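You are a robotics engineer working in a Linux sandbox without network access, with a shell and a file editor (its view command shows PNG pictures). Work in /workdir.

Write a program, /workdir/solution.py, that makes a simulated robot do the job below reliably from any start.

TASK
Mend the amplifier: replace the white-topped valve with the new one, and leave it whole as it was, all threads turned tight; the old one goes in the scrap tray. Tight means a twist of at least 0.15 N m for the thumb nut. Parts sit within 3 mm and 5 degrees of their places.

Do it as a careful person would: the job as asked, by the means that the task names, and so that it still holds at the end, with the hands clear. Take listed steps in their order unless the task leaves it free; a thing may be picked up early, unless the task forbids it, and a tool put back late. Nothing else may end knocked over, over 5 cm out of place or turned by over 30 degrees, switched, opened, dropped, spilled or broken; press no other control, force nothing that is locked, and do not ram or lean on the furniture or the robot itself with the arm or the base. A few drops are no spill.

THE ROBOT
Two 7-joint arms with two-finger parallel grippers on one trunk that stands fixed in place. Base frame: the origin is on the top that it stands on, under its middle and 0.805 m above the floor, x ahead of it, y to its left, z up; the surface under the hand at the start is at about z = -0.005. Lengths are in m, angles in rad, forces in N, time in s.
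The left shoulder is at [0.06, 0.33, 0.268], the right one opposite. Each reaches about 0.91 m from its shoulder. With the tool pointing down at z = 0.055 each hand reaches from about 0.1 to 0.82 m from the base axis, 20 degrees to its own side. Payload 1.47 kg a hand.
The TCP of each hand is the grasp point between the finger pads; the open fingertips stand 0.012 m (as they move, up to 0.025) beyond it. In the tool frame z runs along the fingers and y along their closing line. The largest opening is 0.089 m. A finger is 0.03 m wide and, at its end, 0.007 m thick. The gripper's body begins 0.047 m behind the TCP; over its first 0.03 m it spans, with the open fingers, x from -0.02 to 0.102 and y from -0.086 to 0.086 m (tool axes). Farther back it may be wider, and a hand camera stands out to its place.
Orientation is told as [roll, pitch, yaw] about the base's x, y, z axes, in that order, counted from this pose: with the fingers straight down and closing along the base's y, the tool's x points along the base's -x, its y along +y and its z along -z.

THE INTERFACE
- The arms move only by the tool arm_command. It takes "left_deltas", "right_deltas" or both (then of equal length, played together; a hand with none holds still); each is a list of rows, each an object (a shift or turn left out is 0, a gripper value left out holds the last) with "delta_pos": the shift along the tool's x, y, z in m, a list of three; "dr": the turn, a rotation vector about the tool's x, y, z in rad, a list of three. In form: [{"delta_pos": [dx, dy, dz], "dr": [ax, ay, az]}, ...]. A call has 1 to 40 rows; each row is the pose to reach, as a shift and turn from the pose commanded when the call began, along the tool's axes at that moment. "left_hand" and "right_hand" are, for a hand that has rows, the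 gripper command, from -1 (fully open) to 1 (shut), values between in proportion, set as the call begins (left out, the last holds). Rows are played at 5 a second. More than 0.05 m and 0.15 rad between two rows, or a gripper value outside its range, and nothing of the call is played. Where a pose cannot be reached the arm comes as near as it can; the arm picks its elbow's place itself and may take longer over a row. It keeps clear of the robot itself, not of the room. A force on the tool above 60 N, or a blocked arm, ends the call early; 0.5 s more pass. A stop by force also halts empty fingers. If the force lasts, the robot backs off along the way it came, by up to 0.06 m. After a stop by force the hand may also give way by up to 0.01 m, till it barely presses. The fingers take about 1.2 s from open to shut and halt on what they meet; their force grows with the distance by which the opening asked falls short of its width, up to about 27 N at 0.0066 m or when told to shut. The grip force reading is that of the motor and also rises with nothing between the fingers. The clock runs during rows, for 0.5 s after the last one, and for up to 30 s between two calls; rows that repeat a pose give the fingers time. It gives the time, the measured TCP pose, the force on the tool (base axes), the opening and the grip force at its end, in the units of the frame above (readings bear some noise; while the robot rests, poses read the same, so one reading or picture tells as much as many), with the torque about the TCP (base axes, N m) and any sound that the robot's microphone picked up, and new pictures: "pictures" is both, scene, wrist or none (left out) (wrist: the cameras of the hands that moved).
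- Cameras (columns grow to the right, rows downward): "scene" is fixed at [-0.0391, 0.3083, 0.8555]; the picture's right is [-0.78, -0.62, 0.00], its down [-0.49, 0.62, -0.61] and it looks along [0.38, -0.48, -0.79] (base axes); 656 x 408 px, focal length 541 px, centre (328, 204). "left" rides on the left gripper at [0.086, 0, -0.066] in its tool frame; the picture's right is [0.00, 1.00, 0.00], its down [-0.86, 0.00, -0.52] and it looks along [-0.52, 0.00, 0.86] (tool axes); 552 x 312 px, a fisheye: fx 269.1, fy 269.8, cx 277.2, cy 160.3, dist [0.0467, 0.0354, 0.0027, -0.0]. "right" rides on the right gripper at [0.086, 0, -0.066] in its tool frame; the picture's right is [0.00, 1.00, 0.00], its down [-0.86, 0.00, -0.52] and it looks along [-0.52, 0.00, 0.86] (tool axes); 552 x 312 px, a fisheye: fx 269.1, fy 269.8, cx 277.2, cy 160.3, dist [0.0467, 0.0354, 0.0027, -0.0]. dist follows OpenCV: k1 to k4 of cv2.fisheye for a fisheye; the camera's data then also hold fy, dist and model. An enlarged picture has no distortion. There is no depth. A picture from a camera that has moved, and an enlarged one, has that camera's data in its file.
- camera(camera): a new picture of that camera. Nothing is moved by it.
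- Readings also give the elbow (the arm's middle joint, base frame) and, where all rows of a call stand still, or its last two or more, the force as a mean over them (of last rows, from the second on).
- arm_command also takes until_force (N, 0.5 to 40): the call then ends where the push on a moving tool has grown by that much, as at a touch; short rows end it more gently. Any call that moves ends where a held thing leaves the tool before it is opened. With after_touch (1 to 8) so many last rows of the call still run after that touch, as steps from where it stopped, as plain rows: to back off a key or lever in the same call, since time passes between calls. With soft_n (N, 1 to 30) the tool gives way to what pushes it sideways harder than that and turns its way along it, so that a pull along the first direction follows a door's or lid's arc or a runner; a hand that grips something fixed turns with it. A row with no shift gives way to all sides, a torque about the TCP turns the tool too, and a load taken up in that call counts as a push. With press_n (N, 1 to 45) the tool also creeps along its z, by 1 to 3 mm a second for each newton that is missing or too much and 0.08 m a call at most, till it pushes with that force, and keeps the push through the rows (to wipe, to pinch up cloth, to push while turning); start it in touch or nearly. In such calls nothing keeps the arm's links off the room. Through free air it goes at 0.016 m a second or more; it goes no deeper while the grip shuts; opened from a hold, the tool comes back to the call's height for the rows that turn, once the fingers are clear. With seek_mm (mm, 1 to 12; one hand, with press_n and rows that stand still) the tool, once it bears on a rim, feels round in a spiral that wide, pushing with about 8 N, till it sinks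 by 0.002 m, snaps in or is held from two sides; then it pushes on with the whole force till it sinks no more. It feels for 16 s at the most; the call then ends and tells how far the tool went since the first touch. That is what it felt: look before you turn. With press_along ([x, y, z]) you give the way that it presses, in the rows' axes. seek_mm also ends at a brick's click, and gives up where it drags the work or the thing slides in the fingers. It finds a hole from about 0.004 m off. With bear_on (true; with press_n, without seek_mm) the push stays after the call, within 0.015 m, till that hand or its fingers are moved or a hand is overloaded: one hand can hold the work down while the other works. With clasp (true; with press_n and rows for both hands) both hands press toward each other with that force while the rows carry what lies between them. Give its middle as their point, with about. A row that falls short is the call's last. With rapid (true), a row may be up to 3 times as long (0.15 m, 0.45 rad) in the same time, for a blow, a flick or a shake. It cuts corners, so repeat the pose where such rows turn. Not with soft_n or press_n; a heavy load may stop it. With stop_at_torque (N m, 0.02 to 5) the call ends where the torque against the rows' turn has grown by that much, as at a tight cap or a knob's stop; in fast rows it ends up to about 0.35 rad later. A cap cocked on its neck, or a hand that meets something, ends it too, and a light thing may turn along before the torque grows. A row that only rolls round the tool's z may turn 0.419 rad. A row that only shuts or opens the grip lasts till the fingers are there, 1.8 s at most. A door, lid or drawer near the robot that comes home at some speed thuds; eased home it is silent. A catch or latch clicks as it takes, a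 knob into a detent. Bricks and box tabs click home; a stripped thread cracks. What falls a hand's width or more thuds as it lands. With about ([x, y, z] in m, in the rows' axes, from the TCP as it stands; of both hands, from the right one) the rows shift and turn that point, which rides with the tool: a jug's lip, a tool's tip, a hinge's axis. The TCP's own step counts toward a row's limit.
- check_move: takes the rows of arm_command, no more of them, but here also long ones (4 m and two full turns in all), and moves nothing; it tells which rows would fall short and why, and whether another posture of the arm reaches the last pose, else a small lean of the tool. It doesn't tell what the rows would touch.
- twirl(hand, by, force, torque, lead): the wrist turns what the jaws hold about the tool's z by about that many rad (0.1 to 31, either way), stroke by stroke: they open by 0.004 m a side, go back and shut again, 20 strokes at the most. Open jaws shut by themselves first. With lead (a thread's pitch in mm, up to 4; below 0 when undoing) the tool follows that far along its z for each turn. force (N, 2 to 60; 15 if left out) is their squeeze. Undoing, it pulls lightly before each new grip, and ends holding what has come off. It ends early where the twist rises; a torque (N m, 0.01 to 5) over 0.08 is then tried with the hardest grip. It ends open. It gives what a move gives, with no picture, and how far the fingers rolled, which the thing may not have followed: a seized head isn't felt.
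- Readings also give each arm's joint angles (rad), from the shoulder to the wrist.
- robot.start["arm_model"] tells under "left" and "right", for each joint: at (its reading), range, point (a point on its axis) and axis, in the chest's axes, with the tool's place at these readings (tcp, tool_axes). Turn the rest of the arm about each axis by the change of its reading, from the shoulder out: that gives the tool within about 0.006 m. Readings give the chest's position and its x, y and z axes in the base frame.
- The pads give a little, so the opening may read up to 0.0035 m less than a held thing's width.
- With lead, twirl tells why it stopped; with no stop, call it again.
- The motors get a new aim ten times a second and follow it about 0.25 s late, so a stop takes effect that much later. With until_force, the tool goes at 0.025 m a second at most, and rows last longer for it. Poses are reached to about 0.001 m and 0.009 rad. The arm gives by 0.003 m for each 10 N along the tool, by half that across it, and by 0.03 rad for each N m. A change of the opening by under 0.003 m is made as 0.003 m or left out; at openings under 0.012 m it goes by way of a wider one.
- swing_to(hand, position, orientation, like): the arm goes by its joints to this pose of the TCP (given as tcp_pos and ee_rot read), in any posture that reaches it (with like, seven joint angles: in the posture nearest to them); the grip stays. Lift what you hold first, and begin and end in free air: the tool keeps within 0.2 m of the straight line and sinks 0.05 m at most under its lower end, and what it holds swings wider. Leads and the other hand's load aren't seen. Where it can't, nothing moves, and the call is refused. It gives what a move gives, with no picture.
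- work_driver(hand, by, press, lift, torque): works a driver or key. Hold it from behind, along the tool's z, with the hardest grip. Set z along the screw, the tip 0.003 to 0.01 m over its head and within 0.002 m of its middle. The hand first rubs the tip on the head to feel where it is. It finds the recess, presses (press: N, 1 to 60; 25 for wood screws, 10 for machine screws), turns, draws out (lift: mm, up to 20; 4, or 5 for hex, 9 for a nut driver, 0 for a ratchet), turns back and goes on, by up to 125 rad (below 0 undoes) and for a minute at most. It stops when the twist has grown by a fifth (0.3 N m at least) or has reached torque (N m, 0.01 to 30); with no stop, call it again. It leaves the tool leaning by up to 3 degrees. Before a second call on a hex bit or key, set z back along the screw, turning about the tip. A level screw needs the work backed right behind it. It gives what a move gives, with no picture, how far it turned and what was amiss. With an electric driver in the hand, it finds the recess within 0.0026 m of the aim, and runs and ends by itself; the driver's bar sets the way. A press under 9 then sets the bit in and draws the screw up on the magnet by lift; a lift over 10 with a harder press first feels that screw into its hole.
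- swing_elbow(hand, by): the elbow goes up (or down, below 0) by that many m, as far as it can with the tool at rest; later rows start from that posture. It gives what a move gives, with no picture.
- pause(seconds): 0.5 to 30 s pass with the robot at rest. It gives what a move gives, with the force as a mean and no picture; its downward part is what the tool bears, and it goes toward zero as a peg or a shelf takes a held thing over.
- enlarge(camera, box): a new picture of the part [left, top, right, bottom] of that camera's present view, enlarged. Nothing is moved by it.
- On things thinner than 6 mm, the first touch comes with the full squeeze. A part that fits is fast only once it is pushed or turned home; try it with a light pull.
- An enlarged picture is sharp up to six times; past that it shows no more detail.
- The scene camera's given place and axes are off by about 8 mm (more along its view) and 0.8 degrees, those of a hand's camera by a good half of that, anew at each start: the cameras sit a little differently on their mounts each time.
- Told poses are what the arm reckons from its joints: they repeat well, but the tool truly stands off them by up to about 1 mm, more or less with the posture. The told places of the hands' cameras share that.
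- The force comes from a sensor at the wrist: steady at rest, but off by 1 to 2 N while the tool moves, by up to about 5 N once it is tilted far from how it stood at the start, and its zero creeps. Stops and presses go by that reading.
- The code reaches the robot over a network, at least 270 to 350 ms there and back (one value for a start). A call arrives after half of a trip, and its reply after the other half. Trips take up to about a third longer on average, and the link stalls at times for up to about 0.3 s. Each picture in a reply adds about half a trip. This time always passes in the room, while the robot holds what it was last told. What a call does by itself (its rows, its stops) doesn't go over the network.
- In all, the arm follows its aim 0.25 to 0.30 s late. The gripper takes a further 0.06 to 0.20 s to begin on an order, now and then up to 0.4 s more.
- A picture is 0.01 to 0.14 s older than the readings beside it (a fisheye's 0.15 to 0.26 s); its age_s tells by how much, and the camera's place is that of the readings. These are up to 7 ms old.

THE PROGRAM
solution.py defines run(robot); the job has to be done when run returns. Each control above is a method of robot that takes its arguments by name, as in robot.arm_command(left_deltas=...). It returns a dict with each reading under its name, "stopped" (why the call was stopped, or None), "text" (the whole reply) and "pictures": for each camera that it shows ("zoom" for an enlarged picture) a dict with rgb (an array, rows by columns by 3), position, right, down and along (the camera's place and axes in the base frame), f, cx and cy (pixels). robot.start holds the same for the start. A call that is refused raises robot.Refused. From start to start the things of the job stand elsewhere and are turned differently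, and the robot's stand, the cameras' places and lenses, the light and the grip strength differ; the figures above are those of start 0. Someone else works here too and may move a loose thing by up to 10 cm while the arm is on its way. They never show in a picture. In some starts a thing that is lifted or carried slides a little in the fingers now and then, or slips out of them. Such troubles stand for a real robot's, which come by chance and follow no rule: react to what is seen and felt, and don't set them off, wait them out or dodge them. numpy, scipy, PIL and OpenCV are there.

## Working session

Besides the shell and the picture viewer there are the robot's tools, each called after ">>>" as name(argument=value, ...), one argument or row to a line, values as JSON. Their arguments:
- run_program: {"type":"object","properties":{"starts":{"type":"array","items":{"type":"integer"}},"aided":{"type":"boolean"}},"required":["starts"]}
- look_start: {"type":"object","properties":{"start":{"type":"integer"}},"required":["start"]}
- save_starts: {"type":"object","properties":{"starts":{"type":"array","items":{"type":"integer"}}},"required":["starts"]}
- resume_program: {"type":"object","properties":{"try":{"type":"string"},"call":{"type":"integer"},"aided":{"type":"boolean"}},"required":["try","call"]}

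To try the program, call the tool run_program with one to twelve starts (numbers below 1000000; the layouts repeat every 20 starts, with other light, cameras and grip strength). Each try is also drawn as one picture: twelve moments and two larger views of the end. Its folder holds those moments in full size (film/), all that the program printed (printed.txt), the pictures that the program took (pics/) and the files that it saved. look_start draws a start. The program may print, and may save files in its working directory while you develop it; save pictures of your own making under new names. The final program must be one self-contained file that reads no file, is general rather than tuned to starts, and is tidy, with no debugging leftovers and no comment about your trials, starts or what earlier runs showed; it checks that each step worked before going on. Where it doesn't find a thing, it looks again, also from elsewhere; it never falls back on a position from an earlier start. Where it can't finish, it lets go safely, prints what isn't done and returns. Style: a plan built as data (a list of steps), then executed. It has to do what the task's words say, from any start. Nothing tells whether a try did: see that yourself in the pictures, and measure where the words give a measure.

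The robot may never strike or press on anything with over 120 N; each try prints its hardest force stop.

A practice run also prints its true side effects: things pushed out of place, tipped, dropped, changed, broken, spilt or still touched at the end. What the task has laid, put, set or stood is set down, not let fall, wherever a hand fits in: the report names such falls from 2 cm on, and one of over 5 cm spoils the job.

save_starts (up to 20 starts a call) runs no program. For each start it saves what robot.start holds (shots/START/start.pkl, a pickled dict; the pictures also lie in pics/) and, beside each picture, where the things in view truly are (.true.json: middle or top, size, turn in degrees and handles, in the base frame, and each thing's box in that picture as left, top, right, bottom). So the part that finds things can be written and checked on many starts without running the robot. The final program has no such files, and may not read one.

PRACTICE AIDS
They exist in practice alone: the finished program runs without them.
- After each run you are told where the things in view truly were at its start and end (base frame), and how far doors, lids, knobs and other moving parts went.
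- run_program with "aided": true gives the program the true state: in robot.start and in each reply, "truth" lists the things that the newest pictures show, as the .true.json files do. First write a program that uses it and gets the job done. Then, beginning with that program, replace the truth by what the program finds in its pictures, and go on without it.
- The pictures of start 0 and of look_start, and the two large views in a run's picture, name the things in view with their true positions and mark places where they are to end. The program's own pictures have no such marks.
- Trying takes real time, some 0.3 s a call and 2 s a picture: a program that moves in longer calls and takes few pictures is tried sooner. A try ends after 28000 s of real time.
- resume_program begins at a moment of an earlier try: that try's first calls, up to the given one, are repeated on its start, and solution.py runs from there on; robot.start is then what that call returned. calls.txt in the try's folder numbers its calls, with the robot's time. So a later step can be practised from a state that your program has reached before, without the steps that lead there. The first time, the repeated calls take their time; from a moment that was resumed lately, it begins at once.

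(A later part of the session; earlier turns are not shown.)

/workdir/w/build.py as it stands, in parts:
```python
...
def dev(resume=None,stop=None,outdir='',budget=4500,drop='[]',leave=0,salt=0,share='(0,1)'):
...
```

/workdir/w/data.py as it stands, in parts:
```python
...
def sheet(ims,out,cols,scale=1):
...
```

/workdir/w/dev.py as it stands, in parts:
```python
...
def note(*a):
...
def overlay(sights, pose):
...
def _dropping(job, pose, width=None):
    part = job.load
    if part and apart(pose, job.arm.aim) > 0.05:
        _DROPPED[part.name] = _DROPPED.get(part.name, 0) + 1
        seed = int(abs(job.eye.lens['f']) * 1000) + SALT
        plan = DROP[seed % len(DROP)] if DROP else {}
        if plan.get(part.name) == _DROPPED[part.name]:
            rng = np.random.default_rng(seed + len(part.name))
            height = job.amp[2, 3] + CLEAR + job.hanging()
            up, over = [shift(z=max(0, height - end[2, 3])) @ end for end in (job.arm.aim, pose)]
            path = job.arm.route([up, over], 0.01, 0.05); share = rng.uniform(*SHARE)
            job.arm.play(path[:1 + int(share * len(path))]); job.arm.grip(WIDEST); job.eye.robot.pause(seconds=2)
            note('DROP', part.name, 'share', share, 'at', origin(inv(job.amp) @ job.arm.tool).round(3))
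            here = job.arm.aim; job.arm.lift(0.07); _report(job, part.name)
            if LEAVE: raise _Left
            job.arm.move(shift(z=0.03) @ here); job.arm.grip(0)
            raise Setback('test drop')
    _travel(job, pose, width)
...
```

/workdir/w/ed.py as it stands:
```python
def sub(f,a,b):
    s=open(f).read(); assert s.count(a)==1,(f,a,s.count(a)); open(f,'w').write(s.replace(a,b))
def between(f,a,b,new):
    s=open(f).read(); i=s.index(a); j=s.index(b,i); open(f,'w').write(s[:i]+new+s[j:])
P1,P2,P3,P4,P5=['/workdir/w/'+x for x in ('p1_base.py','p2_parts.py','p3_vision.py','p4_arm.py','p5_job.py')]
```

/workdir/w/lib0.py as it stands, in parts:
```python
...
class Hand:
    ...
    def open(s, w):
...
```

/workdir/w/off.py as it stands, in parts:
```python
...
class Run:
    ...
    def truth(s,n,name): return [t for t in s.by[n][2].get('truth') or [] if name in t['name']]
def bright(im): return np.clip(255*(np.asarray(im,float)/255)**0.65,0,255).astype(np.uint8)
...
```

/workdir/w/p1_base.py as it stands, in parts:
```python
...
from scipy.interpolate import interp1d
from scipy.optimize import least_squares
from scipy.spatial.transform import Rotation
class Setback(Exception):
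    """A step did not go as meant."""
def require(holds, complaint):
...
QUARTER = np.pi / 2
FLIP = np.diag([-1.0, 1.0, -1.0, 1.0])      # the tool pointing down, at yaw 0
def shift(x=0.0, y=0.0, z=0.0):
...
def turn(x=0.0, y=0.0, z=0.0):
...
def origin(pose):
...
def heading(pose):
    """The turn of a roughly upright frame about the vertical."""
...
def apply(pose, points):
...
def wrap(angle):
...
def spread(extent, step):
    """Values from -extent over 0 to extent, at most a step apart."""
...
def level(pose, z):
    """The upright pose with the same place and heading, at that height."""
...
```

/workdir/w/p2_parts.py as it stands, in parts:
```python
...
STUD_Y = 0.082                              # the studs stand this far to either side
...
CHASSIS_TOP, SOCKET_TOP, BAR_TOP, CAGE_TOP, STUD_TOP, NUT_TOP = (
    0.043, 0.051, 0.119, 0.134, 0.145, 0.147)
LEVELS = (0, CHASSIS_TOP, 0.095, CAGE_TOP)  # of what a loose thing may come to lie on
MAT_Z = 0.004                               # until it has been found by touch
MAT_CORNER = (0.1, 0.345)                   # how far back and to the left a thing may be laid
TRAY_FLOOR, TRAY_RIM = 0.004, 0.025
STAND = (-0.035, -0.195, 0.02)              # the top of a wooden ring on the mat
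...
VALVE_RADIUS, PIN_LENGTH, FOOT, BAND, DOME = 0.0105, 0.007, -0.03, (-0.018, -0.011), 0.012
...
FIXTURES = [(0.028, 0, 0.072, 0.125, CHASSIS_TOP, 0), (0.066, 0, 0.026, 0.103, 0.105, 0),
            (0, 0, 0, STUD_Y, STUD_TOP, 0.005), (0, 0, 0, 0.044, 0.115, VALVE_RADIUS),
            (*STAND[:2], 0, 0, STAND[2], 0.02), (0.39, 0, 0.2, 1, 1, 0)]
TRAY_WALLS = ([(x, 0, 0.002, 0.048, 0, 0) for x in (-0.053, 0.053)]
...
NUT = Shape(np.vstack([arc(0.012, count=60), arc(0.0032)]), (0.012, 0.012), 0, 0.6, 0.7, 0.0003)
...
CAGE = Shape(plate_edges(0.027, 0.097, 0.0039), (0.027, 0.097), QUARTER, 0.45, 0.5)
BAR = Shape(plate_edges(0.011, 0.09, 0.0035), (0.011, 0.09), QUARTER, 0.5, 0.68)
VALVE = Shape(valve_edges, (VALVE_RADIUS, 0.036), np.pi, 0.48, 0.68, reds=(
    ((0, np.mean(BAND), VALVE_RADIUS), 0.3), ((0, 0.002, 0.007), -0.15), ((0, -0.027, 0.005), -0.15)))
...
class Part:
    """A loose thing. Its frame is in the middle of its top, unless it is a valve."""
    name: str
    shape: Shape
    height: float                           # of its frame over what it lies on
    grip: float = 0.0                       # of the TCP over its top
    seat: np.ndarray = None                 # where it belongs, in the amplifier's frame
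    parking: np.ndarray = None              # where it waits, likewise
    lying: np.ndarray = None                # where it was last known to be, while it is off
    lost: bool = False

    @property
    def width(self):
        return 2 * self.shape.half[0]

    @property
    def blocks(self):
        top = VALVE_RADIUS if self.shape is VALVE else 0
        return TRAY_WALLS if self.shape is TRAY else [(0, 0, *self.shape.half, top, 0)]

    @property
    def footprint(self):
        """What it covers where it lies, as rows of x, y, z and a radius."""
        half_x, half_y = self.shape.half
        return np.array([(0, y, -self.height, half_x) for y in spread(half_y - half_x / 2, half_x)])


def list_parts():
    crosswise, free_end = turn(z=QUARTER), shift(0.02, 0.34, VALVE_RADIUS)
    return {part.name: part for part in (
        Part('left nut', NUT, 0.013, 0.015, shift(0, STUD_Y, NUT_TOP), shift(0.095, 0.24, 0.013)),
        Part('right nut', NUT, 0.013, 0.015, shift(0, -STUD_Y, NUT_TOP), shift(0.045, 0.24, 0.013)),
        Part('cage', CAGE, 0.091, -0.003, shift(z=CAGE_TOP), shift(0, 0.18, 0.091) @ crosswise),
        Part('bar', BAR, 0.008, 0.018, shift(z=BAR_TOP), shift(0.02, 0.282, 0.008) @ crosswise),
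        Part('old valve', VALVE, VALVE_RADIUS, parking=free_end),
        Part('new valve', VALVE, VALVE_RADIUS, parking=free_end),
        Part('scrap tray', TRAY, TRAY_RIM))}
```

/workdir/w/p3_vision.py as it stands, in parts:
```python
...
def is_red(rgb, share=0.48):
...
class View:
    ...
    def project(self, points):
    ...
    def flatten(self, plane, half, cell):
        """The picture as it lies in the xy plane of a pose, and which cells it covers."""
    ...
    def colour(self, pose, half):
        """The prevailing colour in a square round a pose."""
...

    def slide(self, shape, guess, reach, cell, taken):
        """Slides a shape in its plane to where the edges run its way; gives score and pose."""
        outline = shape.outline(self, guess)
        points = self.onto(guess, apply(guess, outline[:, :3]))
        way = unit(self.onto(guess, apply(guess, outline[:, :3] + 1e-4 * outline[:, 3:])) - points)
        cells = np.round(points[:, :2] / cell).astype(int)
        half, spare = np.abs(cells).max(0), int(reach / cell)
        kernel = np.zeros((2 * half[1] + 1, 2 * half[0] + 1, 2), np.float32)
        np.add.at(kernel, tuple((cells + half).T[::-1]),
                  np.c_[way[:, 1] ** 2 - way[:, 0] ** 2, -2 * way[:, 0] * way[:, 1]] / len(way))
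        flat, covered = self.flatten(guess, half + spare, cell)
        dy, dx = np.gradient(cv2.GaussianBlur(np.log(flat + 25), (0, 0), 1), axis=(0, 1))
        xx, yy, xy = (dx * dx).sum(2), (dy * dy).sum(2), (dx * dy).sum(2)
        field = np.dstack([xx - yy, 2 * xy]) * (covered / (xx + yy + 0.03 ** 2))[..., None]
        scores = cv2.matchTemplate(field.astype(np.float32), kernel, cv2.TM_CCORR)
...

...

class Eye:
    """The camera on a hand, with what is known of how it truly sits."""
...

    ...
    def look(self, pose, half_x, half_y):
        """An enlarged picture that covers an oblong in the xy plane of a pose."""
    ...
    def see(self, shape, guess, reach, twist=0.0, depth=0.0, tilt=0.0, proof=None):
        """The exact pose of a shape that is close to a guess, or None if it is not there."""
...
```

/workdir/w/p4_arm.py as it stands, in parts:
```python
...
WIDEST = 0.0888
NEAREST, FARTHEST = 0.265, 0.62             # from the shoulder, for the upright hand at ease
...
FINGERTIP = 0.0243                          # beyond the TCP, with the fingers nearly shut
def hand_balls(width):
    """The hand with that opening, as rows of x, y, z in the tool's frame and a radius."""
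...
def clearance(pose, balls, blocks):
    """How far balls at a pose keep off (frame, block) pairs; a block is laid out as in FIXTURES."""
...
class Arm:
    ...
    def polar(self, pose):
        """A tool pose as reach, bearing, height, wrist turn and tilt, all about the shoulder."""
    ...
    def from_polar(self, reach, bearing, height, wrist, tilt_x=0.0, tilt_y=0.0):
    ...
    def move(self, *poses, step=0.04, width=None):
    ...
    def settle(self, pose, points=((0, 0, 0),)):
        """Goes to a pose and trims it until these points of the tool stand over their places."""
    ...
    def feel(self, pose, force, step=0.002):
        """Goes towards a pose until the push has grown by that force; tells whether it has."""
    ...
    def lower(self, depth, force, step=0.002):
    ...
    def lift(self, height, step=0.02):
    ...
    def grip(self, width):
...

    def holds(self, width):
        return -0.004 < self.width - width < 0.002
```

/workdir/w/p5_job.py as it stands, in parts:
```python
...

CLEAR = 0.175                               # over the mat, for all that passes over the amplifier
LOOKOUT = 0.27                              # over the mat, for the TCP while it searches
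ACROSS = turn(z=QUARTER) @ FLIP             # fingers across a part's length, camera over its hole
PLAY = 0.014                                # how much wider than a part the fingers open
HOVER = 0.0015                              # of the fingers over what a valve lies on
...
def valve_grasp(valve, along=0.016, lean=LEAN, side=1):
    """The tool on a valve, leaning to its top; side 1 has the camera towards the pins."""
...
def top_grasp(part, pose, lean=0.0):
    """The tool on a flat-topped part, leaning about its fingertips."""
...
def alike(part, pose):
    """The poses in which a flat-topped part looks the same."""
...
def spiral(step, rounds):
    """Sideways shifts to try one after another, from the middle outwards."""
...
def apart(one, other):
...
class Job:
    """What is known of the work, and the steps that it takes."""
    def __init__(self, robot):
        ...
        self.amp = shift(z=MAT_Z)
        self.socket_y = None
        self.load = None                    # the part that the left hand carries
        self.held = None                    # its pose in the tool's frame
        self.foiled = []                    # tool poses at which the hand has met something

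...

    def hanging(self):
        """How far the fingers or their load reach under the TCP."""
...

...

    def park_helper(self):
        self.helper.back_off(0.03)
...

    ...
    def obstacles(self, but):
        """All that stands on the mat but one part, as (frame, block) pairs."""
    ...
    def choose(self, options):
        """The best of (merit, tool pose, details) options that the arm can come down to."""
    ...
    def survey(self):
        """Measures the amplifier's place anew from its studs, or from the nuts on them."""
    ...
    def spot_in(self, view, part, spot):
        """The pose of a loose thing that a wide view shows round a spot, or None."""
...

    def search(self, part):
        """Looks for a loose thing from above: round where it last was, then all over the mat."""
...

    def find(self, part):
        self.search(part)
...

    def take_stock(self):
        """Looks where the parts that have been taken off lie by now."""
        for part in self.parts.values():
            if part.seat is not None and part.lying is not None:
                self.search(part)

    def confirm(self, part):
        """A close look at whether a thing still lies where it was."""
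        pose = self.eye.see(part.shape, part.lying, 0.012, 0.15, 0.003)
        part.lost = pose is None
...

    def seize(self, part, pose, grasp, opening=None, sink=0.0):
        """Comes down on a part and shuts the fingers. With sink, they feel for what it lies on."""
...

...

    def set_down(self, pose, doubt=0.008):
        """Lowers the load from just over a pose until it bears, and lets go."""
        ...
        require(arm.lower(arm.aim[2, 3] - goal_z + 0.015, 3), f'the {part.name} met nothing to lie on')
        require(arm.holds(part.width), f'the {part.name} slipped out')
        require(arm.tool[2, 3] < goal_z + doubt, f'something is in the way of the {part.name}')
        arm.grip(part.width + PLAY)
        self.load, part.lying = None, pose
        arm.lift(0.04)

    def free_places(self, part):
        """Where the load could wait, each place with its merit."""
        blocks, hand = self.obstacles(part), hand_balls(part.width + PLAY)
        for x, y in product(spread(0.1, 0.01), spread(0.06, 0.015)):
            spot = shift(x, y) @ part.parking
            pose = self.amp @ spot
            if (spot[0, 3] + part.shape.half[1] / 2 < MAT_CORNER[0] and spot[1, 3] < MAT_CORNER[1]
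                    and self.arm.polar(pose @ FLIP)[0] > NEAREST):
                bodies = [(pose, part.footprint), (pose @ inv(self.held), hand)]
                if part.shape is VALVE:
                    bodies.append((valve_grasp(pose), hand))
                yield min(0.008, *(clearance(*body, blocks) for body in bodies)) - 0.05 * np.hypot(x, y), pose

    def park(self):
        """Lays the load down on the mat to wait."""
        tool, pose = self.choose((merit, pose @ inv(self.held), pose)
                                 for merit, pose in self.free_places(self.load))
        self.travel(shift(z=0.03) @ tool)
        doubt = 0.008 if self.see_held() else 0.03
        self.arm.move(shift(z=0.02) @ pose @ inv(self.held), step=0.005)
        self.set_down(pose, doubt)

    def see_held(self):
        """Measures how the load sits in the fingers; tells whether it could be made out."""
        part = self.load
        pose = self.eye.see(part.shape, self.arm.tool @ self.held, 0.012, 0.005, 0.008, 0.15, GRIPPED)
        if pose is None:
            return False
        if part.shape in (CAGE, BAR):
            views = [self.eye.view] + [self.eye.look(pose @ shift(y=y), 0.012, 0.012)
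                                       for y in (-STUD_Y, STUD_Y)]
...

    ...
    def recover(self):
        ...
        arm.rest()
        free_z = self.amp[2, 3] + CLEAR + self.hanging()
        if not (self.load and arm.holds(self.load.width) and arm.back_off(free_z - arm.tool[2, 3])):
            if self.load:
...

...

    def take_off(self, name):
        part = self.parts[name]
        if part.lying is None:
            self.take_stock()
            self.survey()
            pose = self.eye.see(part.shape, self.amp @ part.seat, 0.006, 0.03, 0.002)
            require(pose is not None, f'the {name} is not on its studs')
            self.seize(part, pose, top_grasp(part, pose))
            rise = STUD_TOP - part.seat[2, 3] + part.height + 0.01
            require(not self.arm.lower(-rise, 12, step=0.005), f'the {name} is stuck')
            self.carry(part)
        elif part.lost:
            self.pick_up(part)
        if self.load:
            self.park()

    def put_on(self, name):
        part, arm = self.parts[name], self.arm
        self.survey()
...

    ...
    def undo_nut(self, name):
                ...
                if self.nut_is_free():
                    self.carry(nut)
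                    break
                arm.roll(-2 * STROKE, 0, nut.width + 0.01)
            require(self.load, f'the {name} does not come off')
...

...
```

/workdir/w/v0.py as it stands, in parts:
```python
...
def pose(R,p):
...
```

```bash
cd /workdir/w && cat > /tmp/e.py <<'E'
import sys; sys.path.insert(0,'/workdir/w')
from ed import *
sub(P1,'from scipy.optimize','from scipy.ndimage import map_coordinates\nfrom scipy.optimize')
# parts
sub(P2,"MAT_CORNER = (0.1, 0.345)                   # how far back and to the left a thing may be laid\n",
 "MAT_BACK, MAT_LEFT, BENCH = 0.114, 0.36, -0.009\n")
sub(P2,"""    lying: np.ndarray = None                # where it was last known to be, while it is off
    lost: bool = False
""","""    via: np.ndarray = None                  # where it passes between the two
    lying: np.ndarray = None                # where it was last known to be, while it is off
    lost: bool = False
    askew: bool = False                     # it doesn't lie flat, and only its middle line is known
""")
between(P2,"def list_parts","        Part('scrap tray'",'''def list_parts():
    crosswise, ready = turn(z=QUARTER), shift(0.02, 0.28, VALVE_RADIUS)
    over_left_stud = shift(0, STUD_Y, CLEAR + 0.013)
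    return {part.name: part for part in (
        Part('left nut', NUT, 0.013, 0.015, seat=shift(0, STUD_Y, NUT_TOP),
             parking=shift(0.08, 0.25, 0.013), via=over_left_stud),
        Part('right nut', NUT, 0.013, 0.015, seat=shift(0, -STUD_Y, NUT_TOP),
             parking=shift(0.08, 0.215, 0.013), via=over_left_stud),
        Part('cage', CAGE, 0.091, -0.003, seat=shift(z=CAGE_TOP),
             parking=shift(-0.01, 0.56, BENCH + 0.091) @ crosswise, via=shift(z=CLEAR + 0.091)),
        Part('bar', BAR, 0.008, 0.018, seat=shift(z=BAR_TOP),
             parking=shift(0.02, 0.34, 0.008) @ crosswise, via=shift(z=CLEAR + 0.008) @ turn(z=0.8)),
        Part('old valve', VALVE, VALVE_RADIUS, parking=ready),
        Part('new valve', VALVE, VALVE_RADIUS, parking=ready),
''')
sub(P5,"CLEAR = 0.175                               # over the mat, for all that passes over the amplifier\n","")
sub(P2,"MAT_Z = 0.004 ","CLEAR = 0.17                                # over the mat, for all that passes over the amplifier\nMAT_Z = 0.004 ")
sub(P2,"""            (0, 0, 0, STUD_Y, STUD_TOP, 0.005), (0, 0, 0, 0.044, 0.115, VALVE_RADIUS),
            (*STAND[:2], 0, 0, STAND[2], 0.02), (0.39, 0, 0.2, 1, 1, 0)]""",
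"""            (0, STUD_Y, 0, 0, STUD_TOP, 0.005), (0, -STUD_Y, 0, 0, STUD_TOP, 0.005),
            (0, 0, 0, 0.044, 0.115, VALVE_RADIUS), (*STAND[:2], 0, 0, STAND[2], 0.02),
            (0.39, 0, 0.2, 1, 1, 0)]""")
# vision
sub(P3,"    def slide(self, shape",'''    def red_streaks(self, plane, share):
        """The poses of long, narrow red patches as they lie in the xy plane of a pose."""
        flat, covered = self.flatten(plane, (220, 220), 0.001)
        red = np.uint8(is_red(flat, share) & covered)
        for patch in cv2.findContours(red, cv2.RETR_EXTERNAL, cv2.CHAIN_APPROX_SIMPLE)[0]:
            middle, size, degrees = cv2.minAreaRect(patch - 220)
            if max(size) > 70 and min(size) < 50:
                angle = np.radians(degrees) + QUARTER * (size[0] > size[1])
                yield plane @ shift(*np.array(middle) / 1000) @ turn(z=wrap(2 * angle) / 2)

    def slide(self, shape''')
sub(P3,"class Eye:",'''def fit_red(views, guess, share):
    """Draws the bar's middle line into what is red in the views; gives its cover and the pose."""
    middle = np.linspace((0, -0.086, -0.004), (0, 0.086, -0.004), 30)
    reds = [np.float64(is_red(view.rgb, share)) for view in views]

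    def placed(values):
        return guess @ shift(*values[:3] / 10) @ turn(z=values[3]) @ turn(x=values[4])

    def bare(values, maps):
        points = apply(placed(values), middle)
        return np.concatenate([1 - map_coordinates(red, view.project(points).T[::-1], order=1)
                               for view, red in zip(views, maps)])

    best = np.zeros(5)
    for blur in (30, 15, 8):
        best = least_squares(bare, best, args=([cv2.GaussianBlur(red, (0, 0), blur) for red in reds],)).x
    overlay([(view, middle) for view in views], placed(best))  #D
    return 1 - bare(best, reds).mean(), placed(best)


class Eye:''')
E
python3 /tmp/e.py; cd /workdir; cat > /tmp/a.py <<'E'
import sys,time; sys.path.insert(0,'/workdir/w')
from off import *
ims=[]
for name,n0 in (('019_start149',190),('019_start142',366)):
    r=Run(name)
    ns=[n for n in r.zooms if n>n0 and r.by[n-1][0]!='enlarge' and r.by[n][2]['pictures']['zoom']['f']<600 and r.truth(n,'keeper')][:5]
    t=r.truth(ns[0],'keeper')[0]; print(ns,t['centre'],t['yaw'],t['tilt'],t['foot_top_z'])
    vs=[r.view(n) for n in ns]
    for v in vs:
        gs=list(v.red_streaks(shift(*t['centre'][:2],0.04),0.58))
        for g in gs:
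            t0=time.time(); c,p=fit_red(vs[1:],g,0.58); print(' ',origin(g),round(c,2),apply(p,(0,0,-0.004)),round(np.degrees(heading(p))-90),round(p[2,1],3),round(time.time()-t0,2))
    ims+=[np.where(is_red(v.rgb,0.58)[...,None],[255,0,0],bright(v.rgb)).astype(np.uint8) for v in vs[1:4]]
sheet(ims,'/tmp/s.png',3,0.6)
E
python3 /tmp/a.py | head -30
```

```text
[194, 200, 204, 214, 220] [0.338, 0.14, 0.062] -79.0 90 [0.051, 0.073]
  [0.3372 0.1415 0.04  ] 0.94 [0.3363 0.1392 0.051 ] -78 -0.012 0.35
  [0.318  0.1478 0.04  ] 0.94 [0.3372 0.1417 0.0548] -78 -0.021 0.35
  [0.3162 0.1394 0.04  ] 0.86 [0.3381 0.1397 0.062 ] -78 -0.011 0.7
  [0.3382 0.1511 0.04  ] 0.86 [0.3381 0.1398 0.062 ] -78 -0.015 0.54
  [0.339 0.143 0.04 ] 0.86 [0.3381 0.1397 0.0619] -78 -0.011 0.38
[371, 377, 387, 397, 403] [0.405, 0.377, 0.014] -17.0 43 [0.004, 0.024]
  [0.4008 0.3645 0.04  ] 0.75 [ 0.3959  0.3848 -0.0031] 84 0.969 1.28
  [0.4018 0.3722 0.04  ] 0.75 [ 0.396   0.3848 -0.0034] 83 0.969 1.22
  [0.539  0.4893 0.04  ] 0.04 [0.5509 0.5185 0.0528] -3 0.091 0.31
  [0.4045 0.3654 0.04  ] 0.75 [ 0.3961  0.3848 -0.0035] 82 0.97 1.29
  [0.4013 0.3642 0.04  ] 0.75 [ 0.3959  0.3848 -0.003 ] 84 0.969 1.36
  [0.4009 0.3642 0.04  ] 0.75 [ 0.396   0.3849 -0.0032] 83 0.969 1.35
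```

View /tmp/s.png

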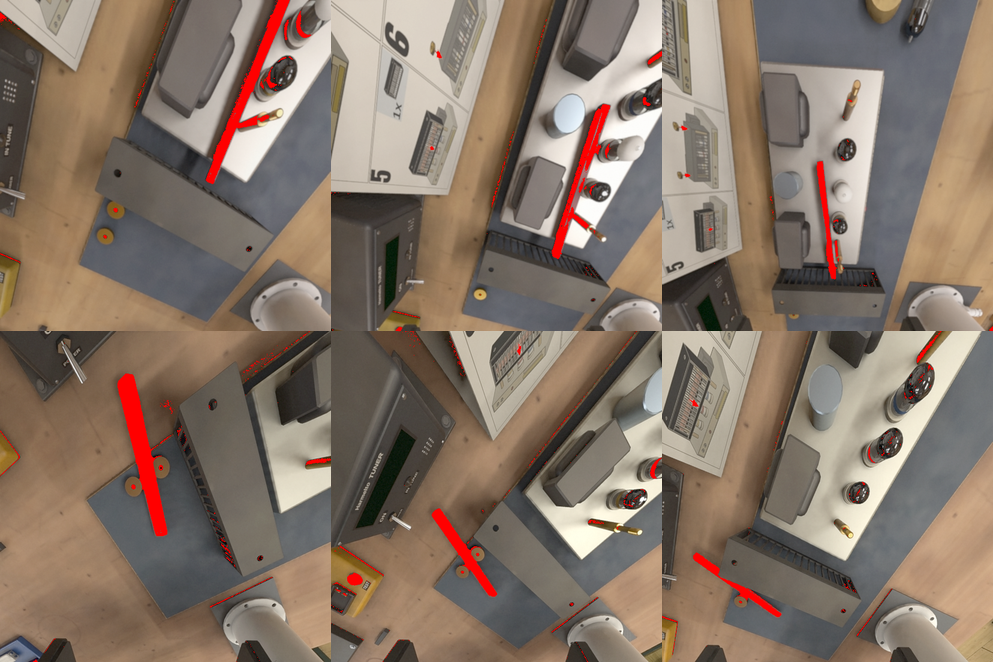

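```bash
cd /workdir/w && cat > /tmp/e.py <<'E'
import sys; sys.path.insert(0,'/workdir/w')
from ed import *
between(P3,"def fit_red","class Eye:",'''def fit_red(views, guess, share):
    """Draws the bar's middle line into what is red in the views; gives agreement and pose."""
    middle = np.array([(0, y, -0.004) for y in spread(0.13, 0.004)])
    on_bar = abs(middle[:, 1]) < BAR.half[1]
    reds = [np.float64(is_red(view.rgb, share)) for view in views]

    def placed(values):
        return guess @ shift(*values[:3] / 10) @ turn(z=values[3]) @ turn(x=values[4])

    def misfit(values, maps):
        points = apply(placed(values), middle)
        return np.concatenate([on_bar - map_coordinates(red, view.project(points).T[::-1], order=1)
                               for view, red in zip(views, maps)])

    trials = [np.r_[0, 0, 0, 0, pitch] for pitch in spread(0.8, 0.4)]
    for blur in (20, 7):
        maps = [cv2.GaussianBlur(red, (0, 0), blur) for red in reds]
        trials = [least_squares(misfit, trial, args=(maps,), max_nfev=40).x for trial in trials]
    return max(((1 - abs(misfit(trial, reds)).mean(), placed(trial)) for trial in trials),
               key=lambda hit: hit[0])


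''')
E
python3 /tmp/e.py; cd /workdir; python3 /tmp/a.py | head -30
```

```text
[194, 200, 204, 214, 220] [0.338, 0.14, 0.062] -79.0 90 [0.051, 0.073]
  [0.3372 0.1415 0.04  ] 0.95 [0.3384 0.138  0.0585] -80 0.253 0.46
  [0.318  0.1478 0.04  ] 0.93 [0.3371 0.1436 0.0566] -78 -0.031 0.49
  [0.3162 0.1394 0.04  ] 0.94 [0.3385 0.1376 0.0587] -79 0.265 0.45
  [0.3382 0.1511 0.04  ] 0.93 [0.3381 0.1406 0.0611] -78 0.012 0.48
  [0.339 0.143 0.04 ] 0.94 [0.3381 0.1405 0.0606] -78 0.007 0.46
[371, 377, 387, 397, 403] [0.405, 0.377, 0.014] -17.0 43 [0.004, 0.024]
  [0.4008 0.3645 0.04  ] 0.97 [0.4044 0.3764 0.0155] -19 -0.065 0.58
  [0.4018 0.3722 0.04  ] 0.97 [0.4038 0.3765 0.0158] -19 -0.086 0.6
  [0.539  0.4893 0.04  ] 0.48 [0.5435 0.541  0.028 ] 58 0.73 0.49
  [0.4045 0.3654 0.04  ] 0.97 [0.4037 0.3765 0.0158] -19 -0.089 0.61
  [0.4013 0.3642 0.04  ] 0.97 [0.4039 0.3765 0.0157] -19 -0.086 0.62
  [0.4009 0.3642 0.04  ] 0.97 [0.4063 0.3761 0.0146] -17 0.013 0.61
```

```bash
cd /workdir/w && cat > /tmp/e.py <<'E'
import sys; sys.path.insert(0,'/workdir/w')
from ed import *
between(P3,"    for blur in (20, 7):","class Eye:",'''    for blur in (20, 9):
        maps = [cv2.GaussianBlur(red, (0, 0), blur) for red in reds]
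        trials = [least_squares(misfit, trial, args=(maps,), max_nfev=80).x for trial in trials]
    best = min(trials, key=lambda trial: norm(misfit(trial, maps)))
    overlay([(view, middle[on_bar]) for view in views], placed(best))  #D
    return 1 - abs(misfit(best, reds)).mean(), placed(best)


''')
E
python3 /tmp/e.py; cd /workdir; python3 /tmp/a.py | head -30
```

```text
[194, 200, 204, 214, 220] [0.338, 0.14, 0.062] -79.0 90 [0.051, 0.073]
  [0.3372 0.1415 0.04  ] 0.88 [0.3378 0.1416 0.0629] -78 -0.082 0.49
  [0.318  0.1478 0.04  ] 0.91 [0.3376 0.1407 0.0602] -78 -0.019 0.59
  [0.3162 0.1394 0.04  ] 0.88 [0.3371 0.14   0.0595] -78 -0.012 0.54
  [0.3382 0.1511 0.04  ] 0.93 [0.3376 0.1403 0.0593] -78 -0.018 0.48
  [0.339 0.143 0.04 ] 0.87 [0.3378 0.1411 0.0631] -78 -0.058 0.52
[371, 377, 387, 397, 403] [0.405, 0.377, 0.014] -17.0 43 [0.004, 0.024]
  [0.4008 0.3645 0.04  ] 0.96 [0.4067 0.3765 0.013 ] -17 0.003 1.01
  [0.4018 0.3722 0.04  ] 0.96 [0.4071 0.3763 0.0131] -17 0.022 1.06
  [0.539  0.4893 0.04  ] 0.45 [0.54   0.5352 0.0344] 60 0.781 0.58
  [0.4045 0.3654 0.04  ] 0.96 [0.4066 0.3765 0.013 ] -17 0.002 1.05
  [0.4013 0.3642 0.04  ] 0.96 [0.4066 0.3765 0.013 ] -17 0.002 1.06
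  [0.4009 0.3642 0.04  ] 0.96 [0.4067 0.3765 0.013 ] -17 0.003 1.02
```

```bash
cd /workdir && cat > /tmp/a.py <<'E'
import sys; sys.path.insert(0,'/workdir/w')
from off import *
for name in ('019_start150','017_start127','018_start151','019_start155'):
    r=Run(name); cs=[s['call'] for s in r.states.values()]+[9999]
    print(name,[ (round(min(z),2),round(max(z),2)) for z in [[x['left_elbow'][2] for n,k,x in r.log if a<x['n']<=b and 'left_elbow' in x] for a,b in zip(cs,cs[1:])]])
E
python3 /tmp/a.py | head
```

```text
019_start150 [(0.5, 0.5), (0.52, 0.56), (0.53, 0.56), (0.55, 0.57), (0.53, 0.56), (0.51, 0.56), (0.55, 0.55), (0.46, 0.57), (0.42, 0.55), (0.22, 0.53), (0.49, 0.52), (0.5, 0.53), (0.51, 0.55), (0.51, 0.56), (0.47, 0.54), (0.37, 0.53), (0.54, 0.54), (0.44, 0.44)]
017_start127 [(0.55, 0.55), (0.52, 0.56), (0.52, 0.57), (0.55, 0.57), (0.52, 0.56), (0.53, 0.56), (0.56, 0.56), (0.5, 0.57), (0.5, 0.56), (0.26, 0.56), (0.51, 0.56), (0.53, 0.56), (0.54, 0.57), (0.56, 0.57), (0.53, 0.56), (0.53, 0.56), (0.51, 0.51)]
018_start151 [(0.51, 0.51), (0.5, 0.56), (0.51, 0.56), (0.5, 0.57), (0.48, 0.56), (0.47, 0.56), (0.55, 0.55), (0.49, 0.56), (0.49, 0.56), (0.38, 0.57), (0.54, 0.56), (0.54, 0.56), (0.56, 0.57), (0.56, 0.57), (0.53, 0.57), (0.51, 0.56), (0.53, 0.54), (0.52, 0.52)]
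019_start155 [(0.56, 0.56), (0.56, 0.57), (0.55, 0.57), (0.55, 0.57), (0.55, 0.56), (0.53, 0.57), (0.57, 0.57), (0.49, 0.56), (0.49, 0.57), (0.49, 0.56), (0.53, 0.56), (0.48, 0.56), (0.54, 0.56), (0.5, 0.56), (0.54, 0.56), (0.43, 0.56), (0.56, 0.56), (0.51, 0.51)]
```

```bash
cd /workdir/w && cat > /tmp/e.py <<'E'
import sys; sys.path.insert(0,'/workdir/w')
from ed import *
sub(P2,"shift(0.02, 0.28, VALVE_RADIUS)","shift(0.02, 0.26, VALVE_RADIUS)")
sub(P2,"shift(-0.01, 0.56,","shift(-0.01, 0.57,")
sub(P2,"askew: bool = False                     # it doesn't lie flat, and only its middle line is known","rough: bool = False                     # only its middle line is known, not which side is up")
sub(P5,"        self.socket_y = None\n","        self.socket_y = None\n        self.bar_red = None                 # the share of green up to which a red is the bar's\n")
between(P5,"    def hanging(self","    def park_helper",'''    def free_z(self, *tools):
        """The TCP's height at which fingers and load clear the amplifier in all these attitudes."""
        points = [(0, 0, FINGERTIP), *(apply(self.held, self.load.footprint[:, :3]) if self.load else [])]
        return self.amp[2, 3] + CLEAR - min((points @ tool[2, :3]).min() for tool in tools)

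    def travel(self, pose, width=None):
        """Goes to a pose by way of the height at which nothing is in the way."""
        near = apart(pose, self.arm.aim) < 0.01 and pose[2, 3] > self.amp[2, 3] + CLEAR
        self.arm.travel(pose, 0 if near and not self.load else self.free_z(self.arm.aim, pose), width)

    def pass_via(self):
        self.travel(self.amp @ self.load.via @ inv(self.held))

    def overlook(self, spot, aside=shift()):
        """Takes the hand over a spot, as far as it may go, and gives a wide view of that."""
        reach, bearing = self.arm.polar(aside @ spot @ FLIP)[:2]
        over = self.arm.from_polar(np.clip(reach - 0.03, NEAREST, FARTHEST),
                                   bearing + 0.04 / reach, self.amp[2, 3] + LOOKOUT, -0.9)
        self.travel(shift(min(0, MAT_BACK - (inv(self.amp) @ over)[0, 3])) @ over,
                    None if self.load else WIDEST)
        return self.eye.look(spot, 0.15, 0.15)

''')
between(P5,"    def search(self, part):","    def find(self",'''    def trace_bar(self, view, spot):
        """The middle line of the bar that a wide view shows round a spot, however it lies, or None."""
        for guess in view.red_streaks(level(spot, self.amp[2, 3] + CHASSIS_TOP), self.bar_red):
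            views = [self.overlook(guess, aside) for aside in spiral(0.07, 1)[1:]]
            agreement, pose = fit_red(views, guess, self.bar_red)
            note('trace', agreement, origin(inv(self.amp) @ pose), heading(inv(self.amp) @ pose), pose[2, 1])  #D
            if agreement > 0.76:
                return pose
        return None

    def search(self, part):
        """Looks for a loose thing from above: round where it last was, then all over the mat."""
        spots = [self.amp @ shift(x, y) for x, y in (
            (-0.04, -0.2), (-0.1, -0.04), (-0.02, -0.34), (0.08, -0.12), (0.02, 0.22), (0.04, 0.42))]
        if part.lying is not None:
            spots = [offset @ part.lying for offset in spiral(0.08, 1)[1:]] + spots
        for spot in spots:
            view = self.overlook(level(spot, self.amp[2, 3] + part.height))
            pose = self.trace_bar(view, spot) if part.shape is BAR else self.spot_in(view, part, spot)
            part.lost = pose is None
            if not part.lost:
                part.lying, part.rough = pose, part.shape is BAR
                return

''')
sub(P5,"""            if part.seat is not None and part.lying is not None:
                self.search(part)
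""","""            if part.seat is not None and part.lying is not None:
                if apart(part.lying, self.arm.aim) > 0.12:
                    self.overlook(part.lying)
                if not self.confirm(part):
                    self.search(part)
""")
between(P5,"    def seize(self","    def set_down",'''    def holds(self, part):
        return (part.height if part.rough else part.width) - 0.004 < self.arm.width < part.width + 0.002

    def seize(self, part, pose, grasp, opening=None, sink=0.0):
        """Comes down on a part and shuts the fingers. With sink, they feel for what it lies on."""
        self.arm.grip(opening or part.width + PLAY)
        part.lost = True
        require(not self.arm.feel(shift(z=0.004) @ grasp, 5, 0.004), 'the fingers met something')
        if self.arm.feel(shift(z=-sink) @ grasp, 3, 0.001):
            self.arm.lift(HOVER)
        elif not part.rough:
            self.arm.settle(grasp)
        self.arm.grip(0)
        require(self.holds(part), f'the fingers did not get hold of the {part.name}')
        self.held = inv(grasp) @ pose
        if self.arm.width < 0.7 * part.width:   # on edge: set down half-turned, it falls flat
            self.held = self.held @ turn(y=np.copysign(0.8, self.held[2, 0]) - np.arcsin(self.held[2, 0]))

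    def carry(self, part):
        """Notes that a part has come free and is in the hand."""
        require(self.holds(part), f'the fingers slipped off the {part.name}')
        self.load, part.lying, part.lost = part, self.arm.tool @ self.held, False

    def take(self, part, grasp, opening):
        """Picks a thing up from where it lies, after a last look from close by."""
        hold = inv(part.lying) @ grasp
        self.travel(shift(z=0.045) @ grasp, opening + (0 if part.rough else 0.02))
        require(part.rough or self.confirm(part), f'the {part.name} is not where it was')
        grasp = part.lying @ hold
        self.arm.move(shift(z=0.035) @ grasp)
        self.seize(part, part.lying, grasp, opening, 0.008 if part.rough or part.shape is VALVE else 0)
        self.carry(part)
        require(not self.arm.lower(-0.025, 12, step=0.005), f'the {part.name} is caught')

    def pick_up(self, part):
        """Picks a thing up the way that leaves the hand most room."""
        if part.lost or part.lying is None:
            self.find(part)
        if part.shape is VALVE:
            ways = [(0.05 * abs(along) + 0.004 * abs(lean), part.lying,
                     valve_grasp(part.lying, along, lean, side))
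                    for along in spread(0.03, 0.005) for side in (-1, 1) for lean in spread(0.5, 0.25)]
        else:
            ways = [(0.03 * abs(lean) + 0.03 * abs(along) + 0.03 * abs(roll), pose,
                     top_grasp(part, pose @ shift(y=along) @ turn(y=roll), lean))
                    for pose in alike(part, part.lying) for lean in spread(0.4, 0.2)
                    for along in spread(0.085 * part.rough, 0.01) for roll in spread(0.3 * part.rough, 0.15)]
        blocks = self.obstacles(part)
        hands = {opening: hand_balls(opening) for opening in (part.width + PLAY, part.width + PLAY / 2)}
        grasp, part.lying, opening = self.choose(
            (min(clearance(grasp, hand, blocks), 0.005) + 0.2 * opening - cost
             - 0.0002 * abs(self.arm.polar(grasp)[3]), grasp, pose, opening)
            for cost, pose, grasp in ways for opening, hand in hands.items())
        self.take(part, grasp, opening)

    def pick_up_straight(self, part):
        """Picks a thing up by its middle with the hand upright, by way of its waiting place if need be."""
        self.pick_up(part)
        for _ in range(3):
            if not part.rough and self.held[2, 2] < -0.99:
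                return self.pass_via()
            self.park()
            self.pick_up(part)
        raise Setback(f'the {part.name} cannot be held straight')

''')
sub(P5,"require(arm.holds(part.width), f'the {part.name} slipped out')","require(self.holds(part), f'the {part.name} slipped out')")
sub(P5,"        self.load, part.lying = None, pose\n        arm.lift(0.04)","        self.load, part.lying, part.rough = None, pose, False\n        arm.lift(0.04)")
sub(P5,"""            if (spot[0, 3] + part.shape.half[1] / 2 < MAT_CORNER[0] and spot[1, 3] < MAT_CORNER[1]
                    and self.arm.polar(pose @ FLIP)[0] > NEAREST):
""","""            margin = min(MAT_BACK - spot[0, 3] - part.shape.half[1] / 2, MAT_LEFT - spot[1, 3])
            if (part.shape is CAGE or margin > 0.014) and self.arm.polar(pose @ FLIP)[0] > NEAREST:
""")
sub(P5,'''"""Lays the load down on the mat to wait."""''','''"""Lays the load down to wait."""''')
sub(P5,"doubt = 0.008 if self.see_held() else 0.03","doubt = 0.03 if self.load.rough or not self.see_held() else 0.008")
sub(P5,"""        self.arm.move(shift(z=0.02) @ pose @ inv(self.held), step=0.005)
""","""        self.arm.move(shift(z=0.025) @ pose @ inv(self.held), step=0.005)
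""")
sub(P5,"        free_z = self.amp[2, 3] + CLEAR + self.hanging()\n","        free_z = self.free_z(arm.tool)\n")
sub(P5,"arm.holds(self.load.width)","self.holds(self.load)")
sub(P4,'''
    def holds(self, width):
        return -0.004 < self.width - width < 0.002
''','')
between(P5,"    def take_off(self","    def put_on",'''    def take_off(self, name):
        part = self.parts[name]
        if part.lying is None:
            self.take_stock()
            self.survey()
            pose = self.eye.see(part.shape, self.amp @ part.seat, 0.006, 0.03, 0.002)
            require(pose is not None, f'the {name} is not on its studs')
            self.seize(part, pose, top_grasp(part, pose))
            self.carry(part)
            rise = STUD_TOP - part.seat[2, 3] + part.height + 0.01
            require(not self.arm.lower(-rise, 12, step=0.005), f'the {name} is stuck')
            self.pass_via()
        elif part.lost:
            self.pick_up(part)
        if self.load:
            self.park()

''')
sub(P5,"""                    self.carry(nut)
                    break""","""                    self.carry(nut)
                    self.pass_via()
                    break""")
E
python3 /tmp/e.py; cd /workdir; grep -n "hanging\|MAT_CORNER\|arm.holds" w/p*.py w/dev.py; sed -i 's/height = job.amp\[2, 3\] + CLEAR + job.hanging()/height = job.free_z(job.arm.aim, pose)/' w/dev.py
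cat > /tmp/a.py <<'E'
import sys,time; sys.path.insert(0,'/workdir/w')
from off import *
import pickle
class R: pass
r=R(); r.start=pickle.load(open('/workdir/shots/0/start.pkl','rb'))
for ax,ay,yaw in ((0.288,0.02,0.12),(0.288,0.17,-0.1),(0.3,0.06,0),(0.36,0.14,0)):
  j=Job(r); j.amp=shift(ax,ay,0.004)@turn(z=yaw); out=[]
  for n in ('left nut','right nut','cage','bar','new valve'):
    p=j.parts[n]; j.held=inv(top_grasp(p,shift())) if p.shape is not VALVE else inv(valve_grasp(shift(),0,0,1))
    fp=list(j.free_places(p))
    if not fp: out.append((n,'NONE')); continue
    m,pose=max(fp,key=lambda x:x[0]); p.lying=pose; out.append((n,round(m,4),origin(inv(j.amp)@pose)[:2].round(3).tolist(), round(j.arm.polar(pose@inv(j.held))[3],2)))
  print(out)
b=j.parts['bar']
for roll in (-0.3,0,0.3):
    h=inv(top_grasp(b,turn(y=roll))); h2=h@turn(y=np.copysign(0.8,h[2,0])-np.arcsin(h[2,0])); print(roll,h[2,0],h2[2,0],origin(inv(h2)), apply(inv(h2),[(0,0.011,FINGERTIP),(0,-0.011,FINGERTIP)])[:,2])
E
python3 /tmp/a.py | sed 's/np.float64//g'
```

```text
w/dev.py:80:            height = job.amp[2, 3] + CLEAR + job.hanging()
[('left nut', (0.008), [0.08, 0.25], (-1.26)), ('right nut', (0.005), [0.08, 0.215], (-1.15)), ('cage', (0.008), [-0.01, 0.57], (-0.92)), ('bar', 'NONE'), ('new valve', (-0.0013), [0.08, 0.32], (-1.51))]
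[('left nut', (0.008), [0.08, 0.25], (-1.91)), ('right nut', (0.0054), [0.03, 0.23], (-1.9)), ('cage', (0.008), [-0.01, 0.57], (-1.08)), ('bar', (0.008), [0.02, 0.34], (-0.66)), ('new valve', (0.0064), [-0.0, 0.275], (-2.09))]
[('left nut', (0.008), [0.08, 0.25], (-1.51)), ('right nut', (0.0054), [0.03, 0.23], (-1.42)), ('cage', (0.008), [-0.01, 0.57], (-0.92)), ('bar', (0.008), [0.02, 0.34], (-0.26)), ('new valve', (-0.0038), [0.03, 0.29], (-1.64))]
[('left nut', (0.008), [0.08, 0.25], (-1.73)), ('right nut', (0.0054), [0.03, 0.23], (-1.69)), ('cage', (0.008), [-0.01, 0.57], (-0.92)), ('bar', (0.008), [0.02, 0.34], (-0.44)), ('new valve', (0.0064), [0.0, 0.275], (-1.85))]
-0.3 0.2955202066613396 0.7173560908995228 [-0.0129  0.      0.0125] [-0.0123  0.0035]
0 -0.0 -0.7173560908995228 [ 0.0129 -0.      0.0125] [ 0.0035 -0.0123]
0.3 -0.2955202066613396 -0.7173560908995228 [ 0.0129 -0.      0.0125] [ 0.0035 -0.0123]
```

```bash
cd /workdir/w && cat > /tmp/e.py <<'E'
import sys; sys.path.insert(0,'/workdir/w')
from ed import *
between(P5,"        if self.arm.width < 0.7 * part.width:","    def carry","\n")
sub(P2,"shift(0.08, 0.25, 0.013)","shift(0.09, 0.26, 0.013)")
sub(P2,"shift(0.08, 0.215, 0.013)","shift(0.09, 0.22, 0.013)")
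between(P5,"    def free_places","    def see_held",'''    def free_places(self, part):
        """Where the load could wait, each place with its merit."""
        blocks, hand = self.obstacles(part), hand_balls(part.width + PLAY)
        for x, y in product(spread(0.1, 0.01), spread(0.09, 0.015)):
            spot = shift(x, y) @ part.parking
            on_mat = min(MAT_BACK - spot[0, 3] - part.shape.half[1] / 3, MAT_LEFT - spot[1, 3]) > 0.014
            on_bench = spot[1, 3] > MAT_LEFT + 0.035 and part.shape in (CAGE, BAR)
            pose = self.amp @ level(spot, part.height + BENCH * on_bench)
            if (on_mat or on_bench) and self.arm.polar(pose @ FLIP)[0] > NEAREST:
                bodies = [(pose, part.footprint), (pose @ inv(self.held), hand),
                          (valve_grasp(pose) if part.shape is VALVE else top_grasp(part, pose), hand)]
                room = min(0.006, *(clearance(*body, blocks) for body in bodies))
                yield room - 0.05 * np.hypot(x, y), pose

    def park(self):
        """Lays the load down to wait."""
        part, arm = self.load, self.arm
        tool, pose = self.choose((merit, pose @ inv(self.held), pose)
                                 for merit, pose in self.free_places(part))
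        self.travel(shift(z=0.03) @ tool)
        doubt = 0.03 if part.rough or not self.see_held() else 0.008
        arm.move(shift(z=0.025) @ pose @ inv(self.held), step=0.005)
        on_edge = arm.width < 0.7 * part.width
        self.set_down(pose, doubt)
        if on_edge:
            tips = shift(z=0.012) @ top_grasp(part, pose)
            arm.move(shift(z=0.025) @ tips, tips, tips @ shift(y=0.026), step=0.004)
            arm.lift(0.03)

''')
sub(P2,"shift(0.02, 0.26, VALVE_RADIUS)","shift(0.02, 0.26)")
sub(P2,"shift(0.09, 0.26, 0.013)","shift(0.09, 0.26)")
sub(P2,"shift(0.09, 0.22, 0.013)","shift(0.09, 0.22)")
sub(P2,"shift(-0.01, 0.57, BENCH + 0.091)","shift(-0.01, 0.57)")
sub(P2,"shift(0.02, 0.34, 0.008)","shift(0.02, 0.34)")
sub(P5,"""            self.seize(part, pose, top_grasp(part, pose))
            self.carry(part)
""","""            if part.shape is BAR:
                red, green, _ = self.eye.view.colour(pose @ shift(y=0.02), 0.008)
                self.bar_red = green / red + 0.08
            self.seize(part, pose, top_grasp(part, pose))
            self.carry(part)
""")
E
python3 /tmp/e.py; cd /workdir; cat > /tmp/a.py <<'E'
import sys,time,json,glob; sys.path.insert(0,'/workdir/w')
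from off import *
import pickle
class R: pass
r=R(); r.start=pickle.load(open('/workdir/shots/0/start.pkl','rb'))
L=[]
for s in range(20):
    T={}
    for f in glob.glob(f'/workdir/shots/{s}/pics/*.true.json'):
        d=json.load(open(f)); d=d if isinstance(d,list) else d.get('things',d)
        for t in d: T.setdefault(t['name'],t)
    if 'valve cage' in T: c=T['valve cage']; L.append((s,*c['centre'][:2],np.radians((c['yaw']+180)%180-90)))
for s,ax,ay,yaw in L+[(99,0.288,0.02,0.12)]:
  j=Job(r); j.amp=shift(ax,ay,0.004)@turn(z=yaw); out=[]
  for n in ('left nut','right nut','cage','bar','new valve'):
    p=j.parts[n]; j.held=inv(top_grasp(p,shift())) if p.shape is not VALVE else inv(valve_grasp(shift(),0,0,1))
    m,pose=max(j.free_places(p),key=lambda x:x[0]); p.lying=pose; o=origin(inv(j.amp)@pose); out.append('%.0f(%.0f,%.0f)'%(m*1000,o[0]*1000,o[1]*1000))
  print(s,ax,ay,round(yaw,2),*out)
E
python3 /tmp/a.py | head -22
```

```text
0 0.309 0.062 0.0 6(90,260) 6(90,220) 6(-10,570) 6(20,340) 6(20,260)
1 0.335 0.024 -0.1 6(90,260) 6(90,220) 6(-10,570) 6(20,340) 6(20,260)
2 0.299 0.122 -0.03 6(90,260) 6(90,220) 6(-10,570) 6(20,340) 6(20,260)
3 0.357 0.126 -0.05 6(90,260) 6(90,220) 6(-10,570) 6(20,340) 6(20,260)
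4 0.329 0.146 -0.1 6(90,260) 6(90,220) 6(-10,570) 6(20,340) 6(20,260)
6 0.315 0.054 0.05 6(90,260) 6(90,220) 6(-10,570) 6(20,340) 6(30,260)
7 0.323 0.1 0.09 6(90,260) 6(90,220) 6(-10,570) 6(20,340) 6(30,260)
8 0.318 0.103 0.12 6(90,260) 6(90,220) 6(-10,570) 6(30,340) 5(40,260)
9 0.323 0.083 0.03 6(90,260) 6(90,220) 6(-10,570) 6(20,340) 6(20,260)
10 0.341 0.165 0.02 6(90,260) 6(90,220) 6(-10,570) 6(20,340) 6(20,260)
11 0.298 0.076 0.07 6(90,260) 6(90,220) 6(-10,570) 5(40,340) 3(40,215)
12 0.333 0.122 -0.1 6(90,260) 6(90,220) 6(-10,570) 6(20,340) 6(20,260)
13 0.288 0.131 -0.12 6(90,260) 6(90,220) 6(-10,570) 6(20,340) 6(20,260)
14 0.321 0.053 0.07 6(90,260) 6(90,220) 6(-10,570) 6(30,340) 6(30,260)
15 0.341 0.005 -0.03 6(90,260) 6(90,220) 6(-10,570) 6(20,340) 6(20,260)
16 0.317 0.074 0.07 6(90,260) 6(90,220) 6(-10,570) 6(20,340) 6(30,260)
17 0.324 0.173 -0.03 6(90,260) 6(90,220) 6(-10,570) 6(20,340) 6(20,260)
18 0.304 0.093 0.0 6(90,260) 6(90,220) 6(-10,570) 6(20,340) 6(30,260)
19 0.294 0.05 0.07 6(90,260) 6(90,220) 6(-10,570) 5(50,340) 3(40,215)
99 0.288 0.02 0.12 6(90,260) 6(90,220) 6(-10,570) 2(70,400) -1(80,320)
```

```bash
cd /workdir && python3 w/build.py drop="[{'bar':1},{'bar':2,'right nut':2},{'bar':1},{'cage':2,'left nut':1},{'new valve':1,'cage':2}]" share="(0.02,0.5)" && python3 -m pyflakes solution.py 2>&1 | head; python3 - <<'E'
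import sys; sys.path.insert(0,'/workdir/w')
from ed import *
sub('/workdir/w/dev.py',"share = rng.uniform(*SHARE)","share = rng.uniform(*SHARE); share = share if apart(pose, job.amp) > 0.12 else 1 - share")
E
python3 w/build.py drop="[{'bar':1},{'bar':2,'right nut':2},{'bar':1},{'cage':2,'left nut':1},{'new valve':1,'cage':2}]" share="(0.02,0.5)"
```

```text
1462 lines
python3.13: No module named pyflakes
1462 lines
```

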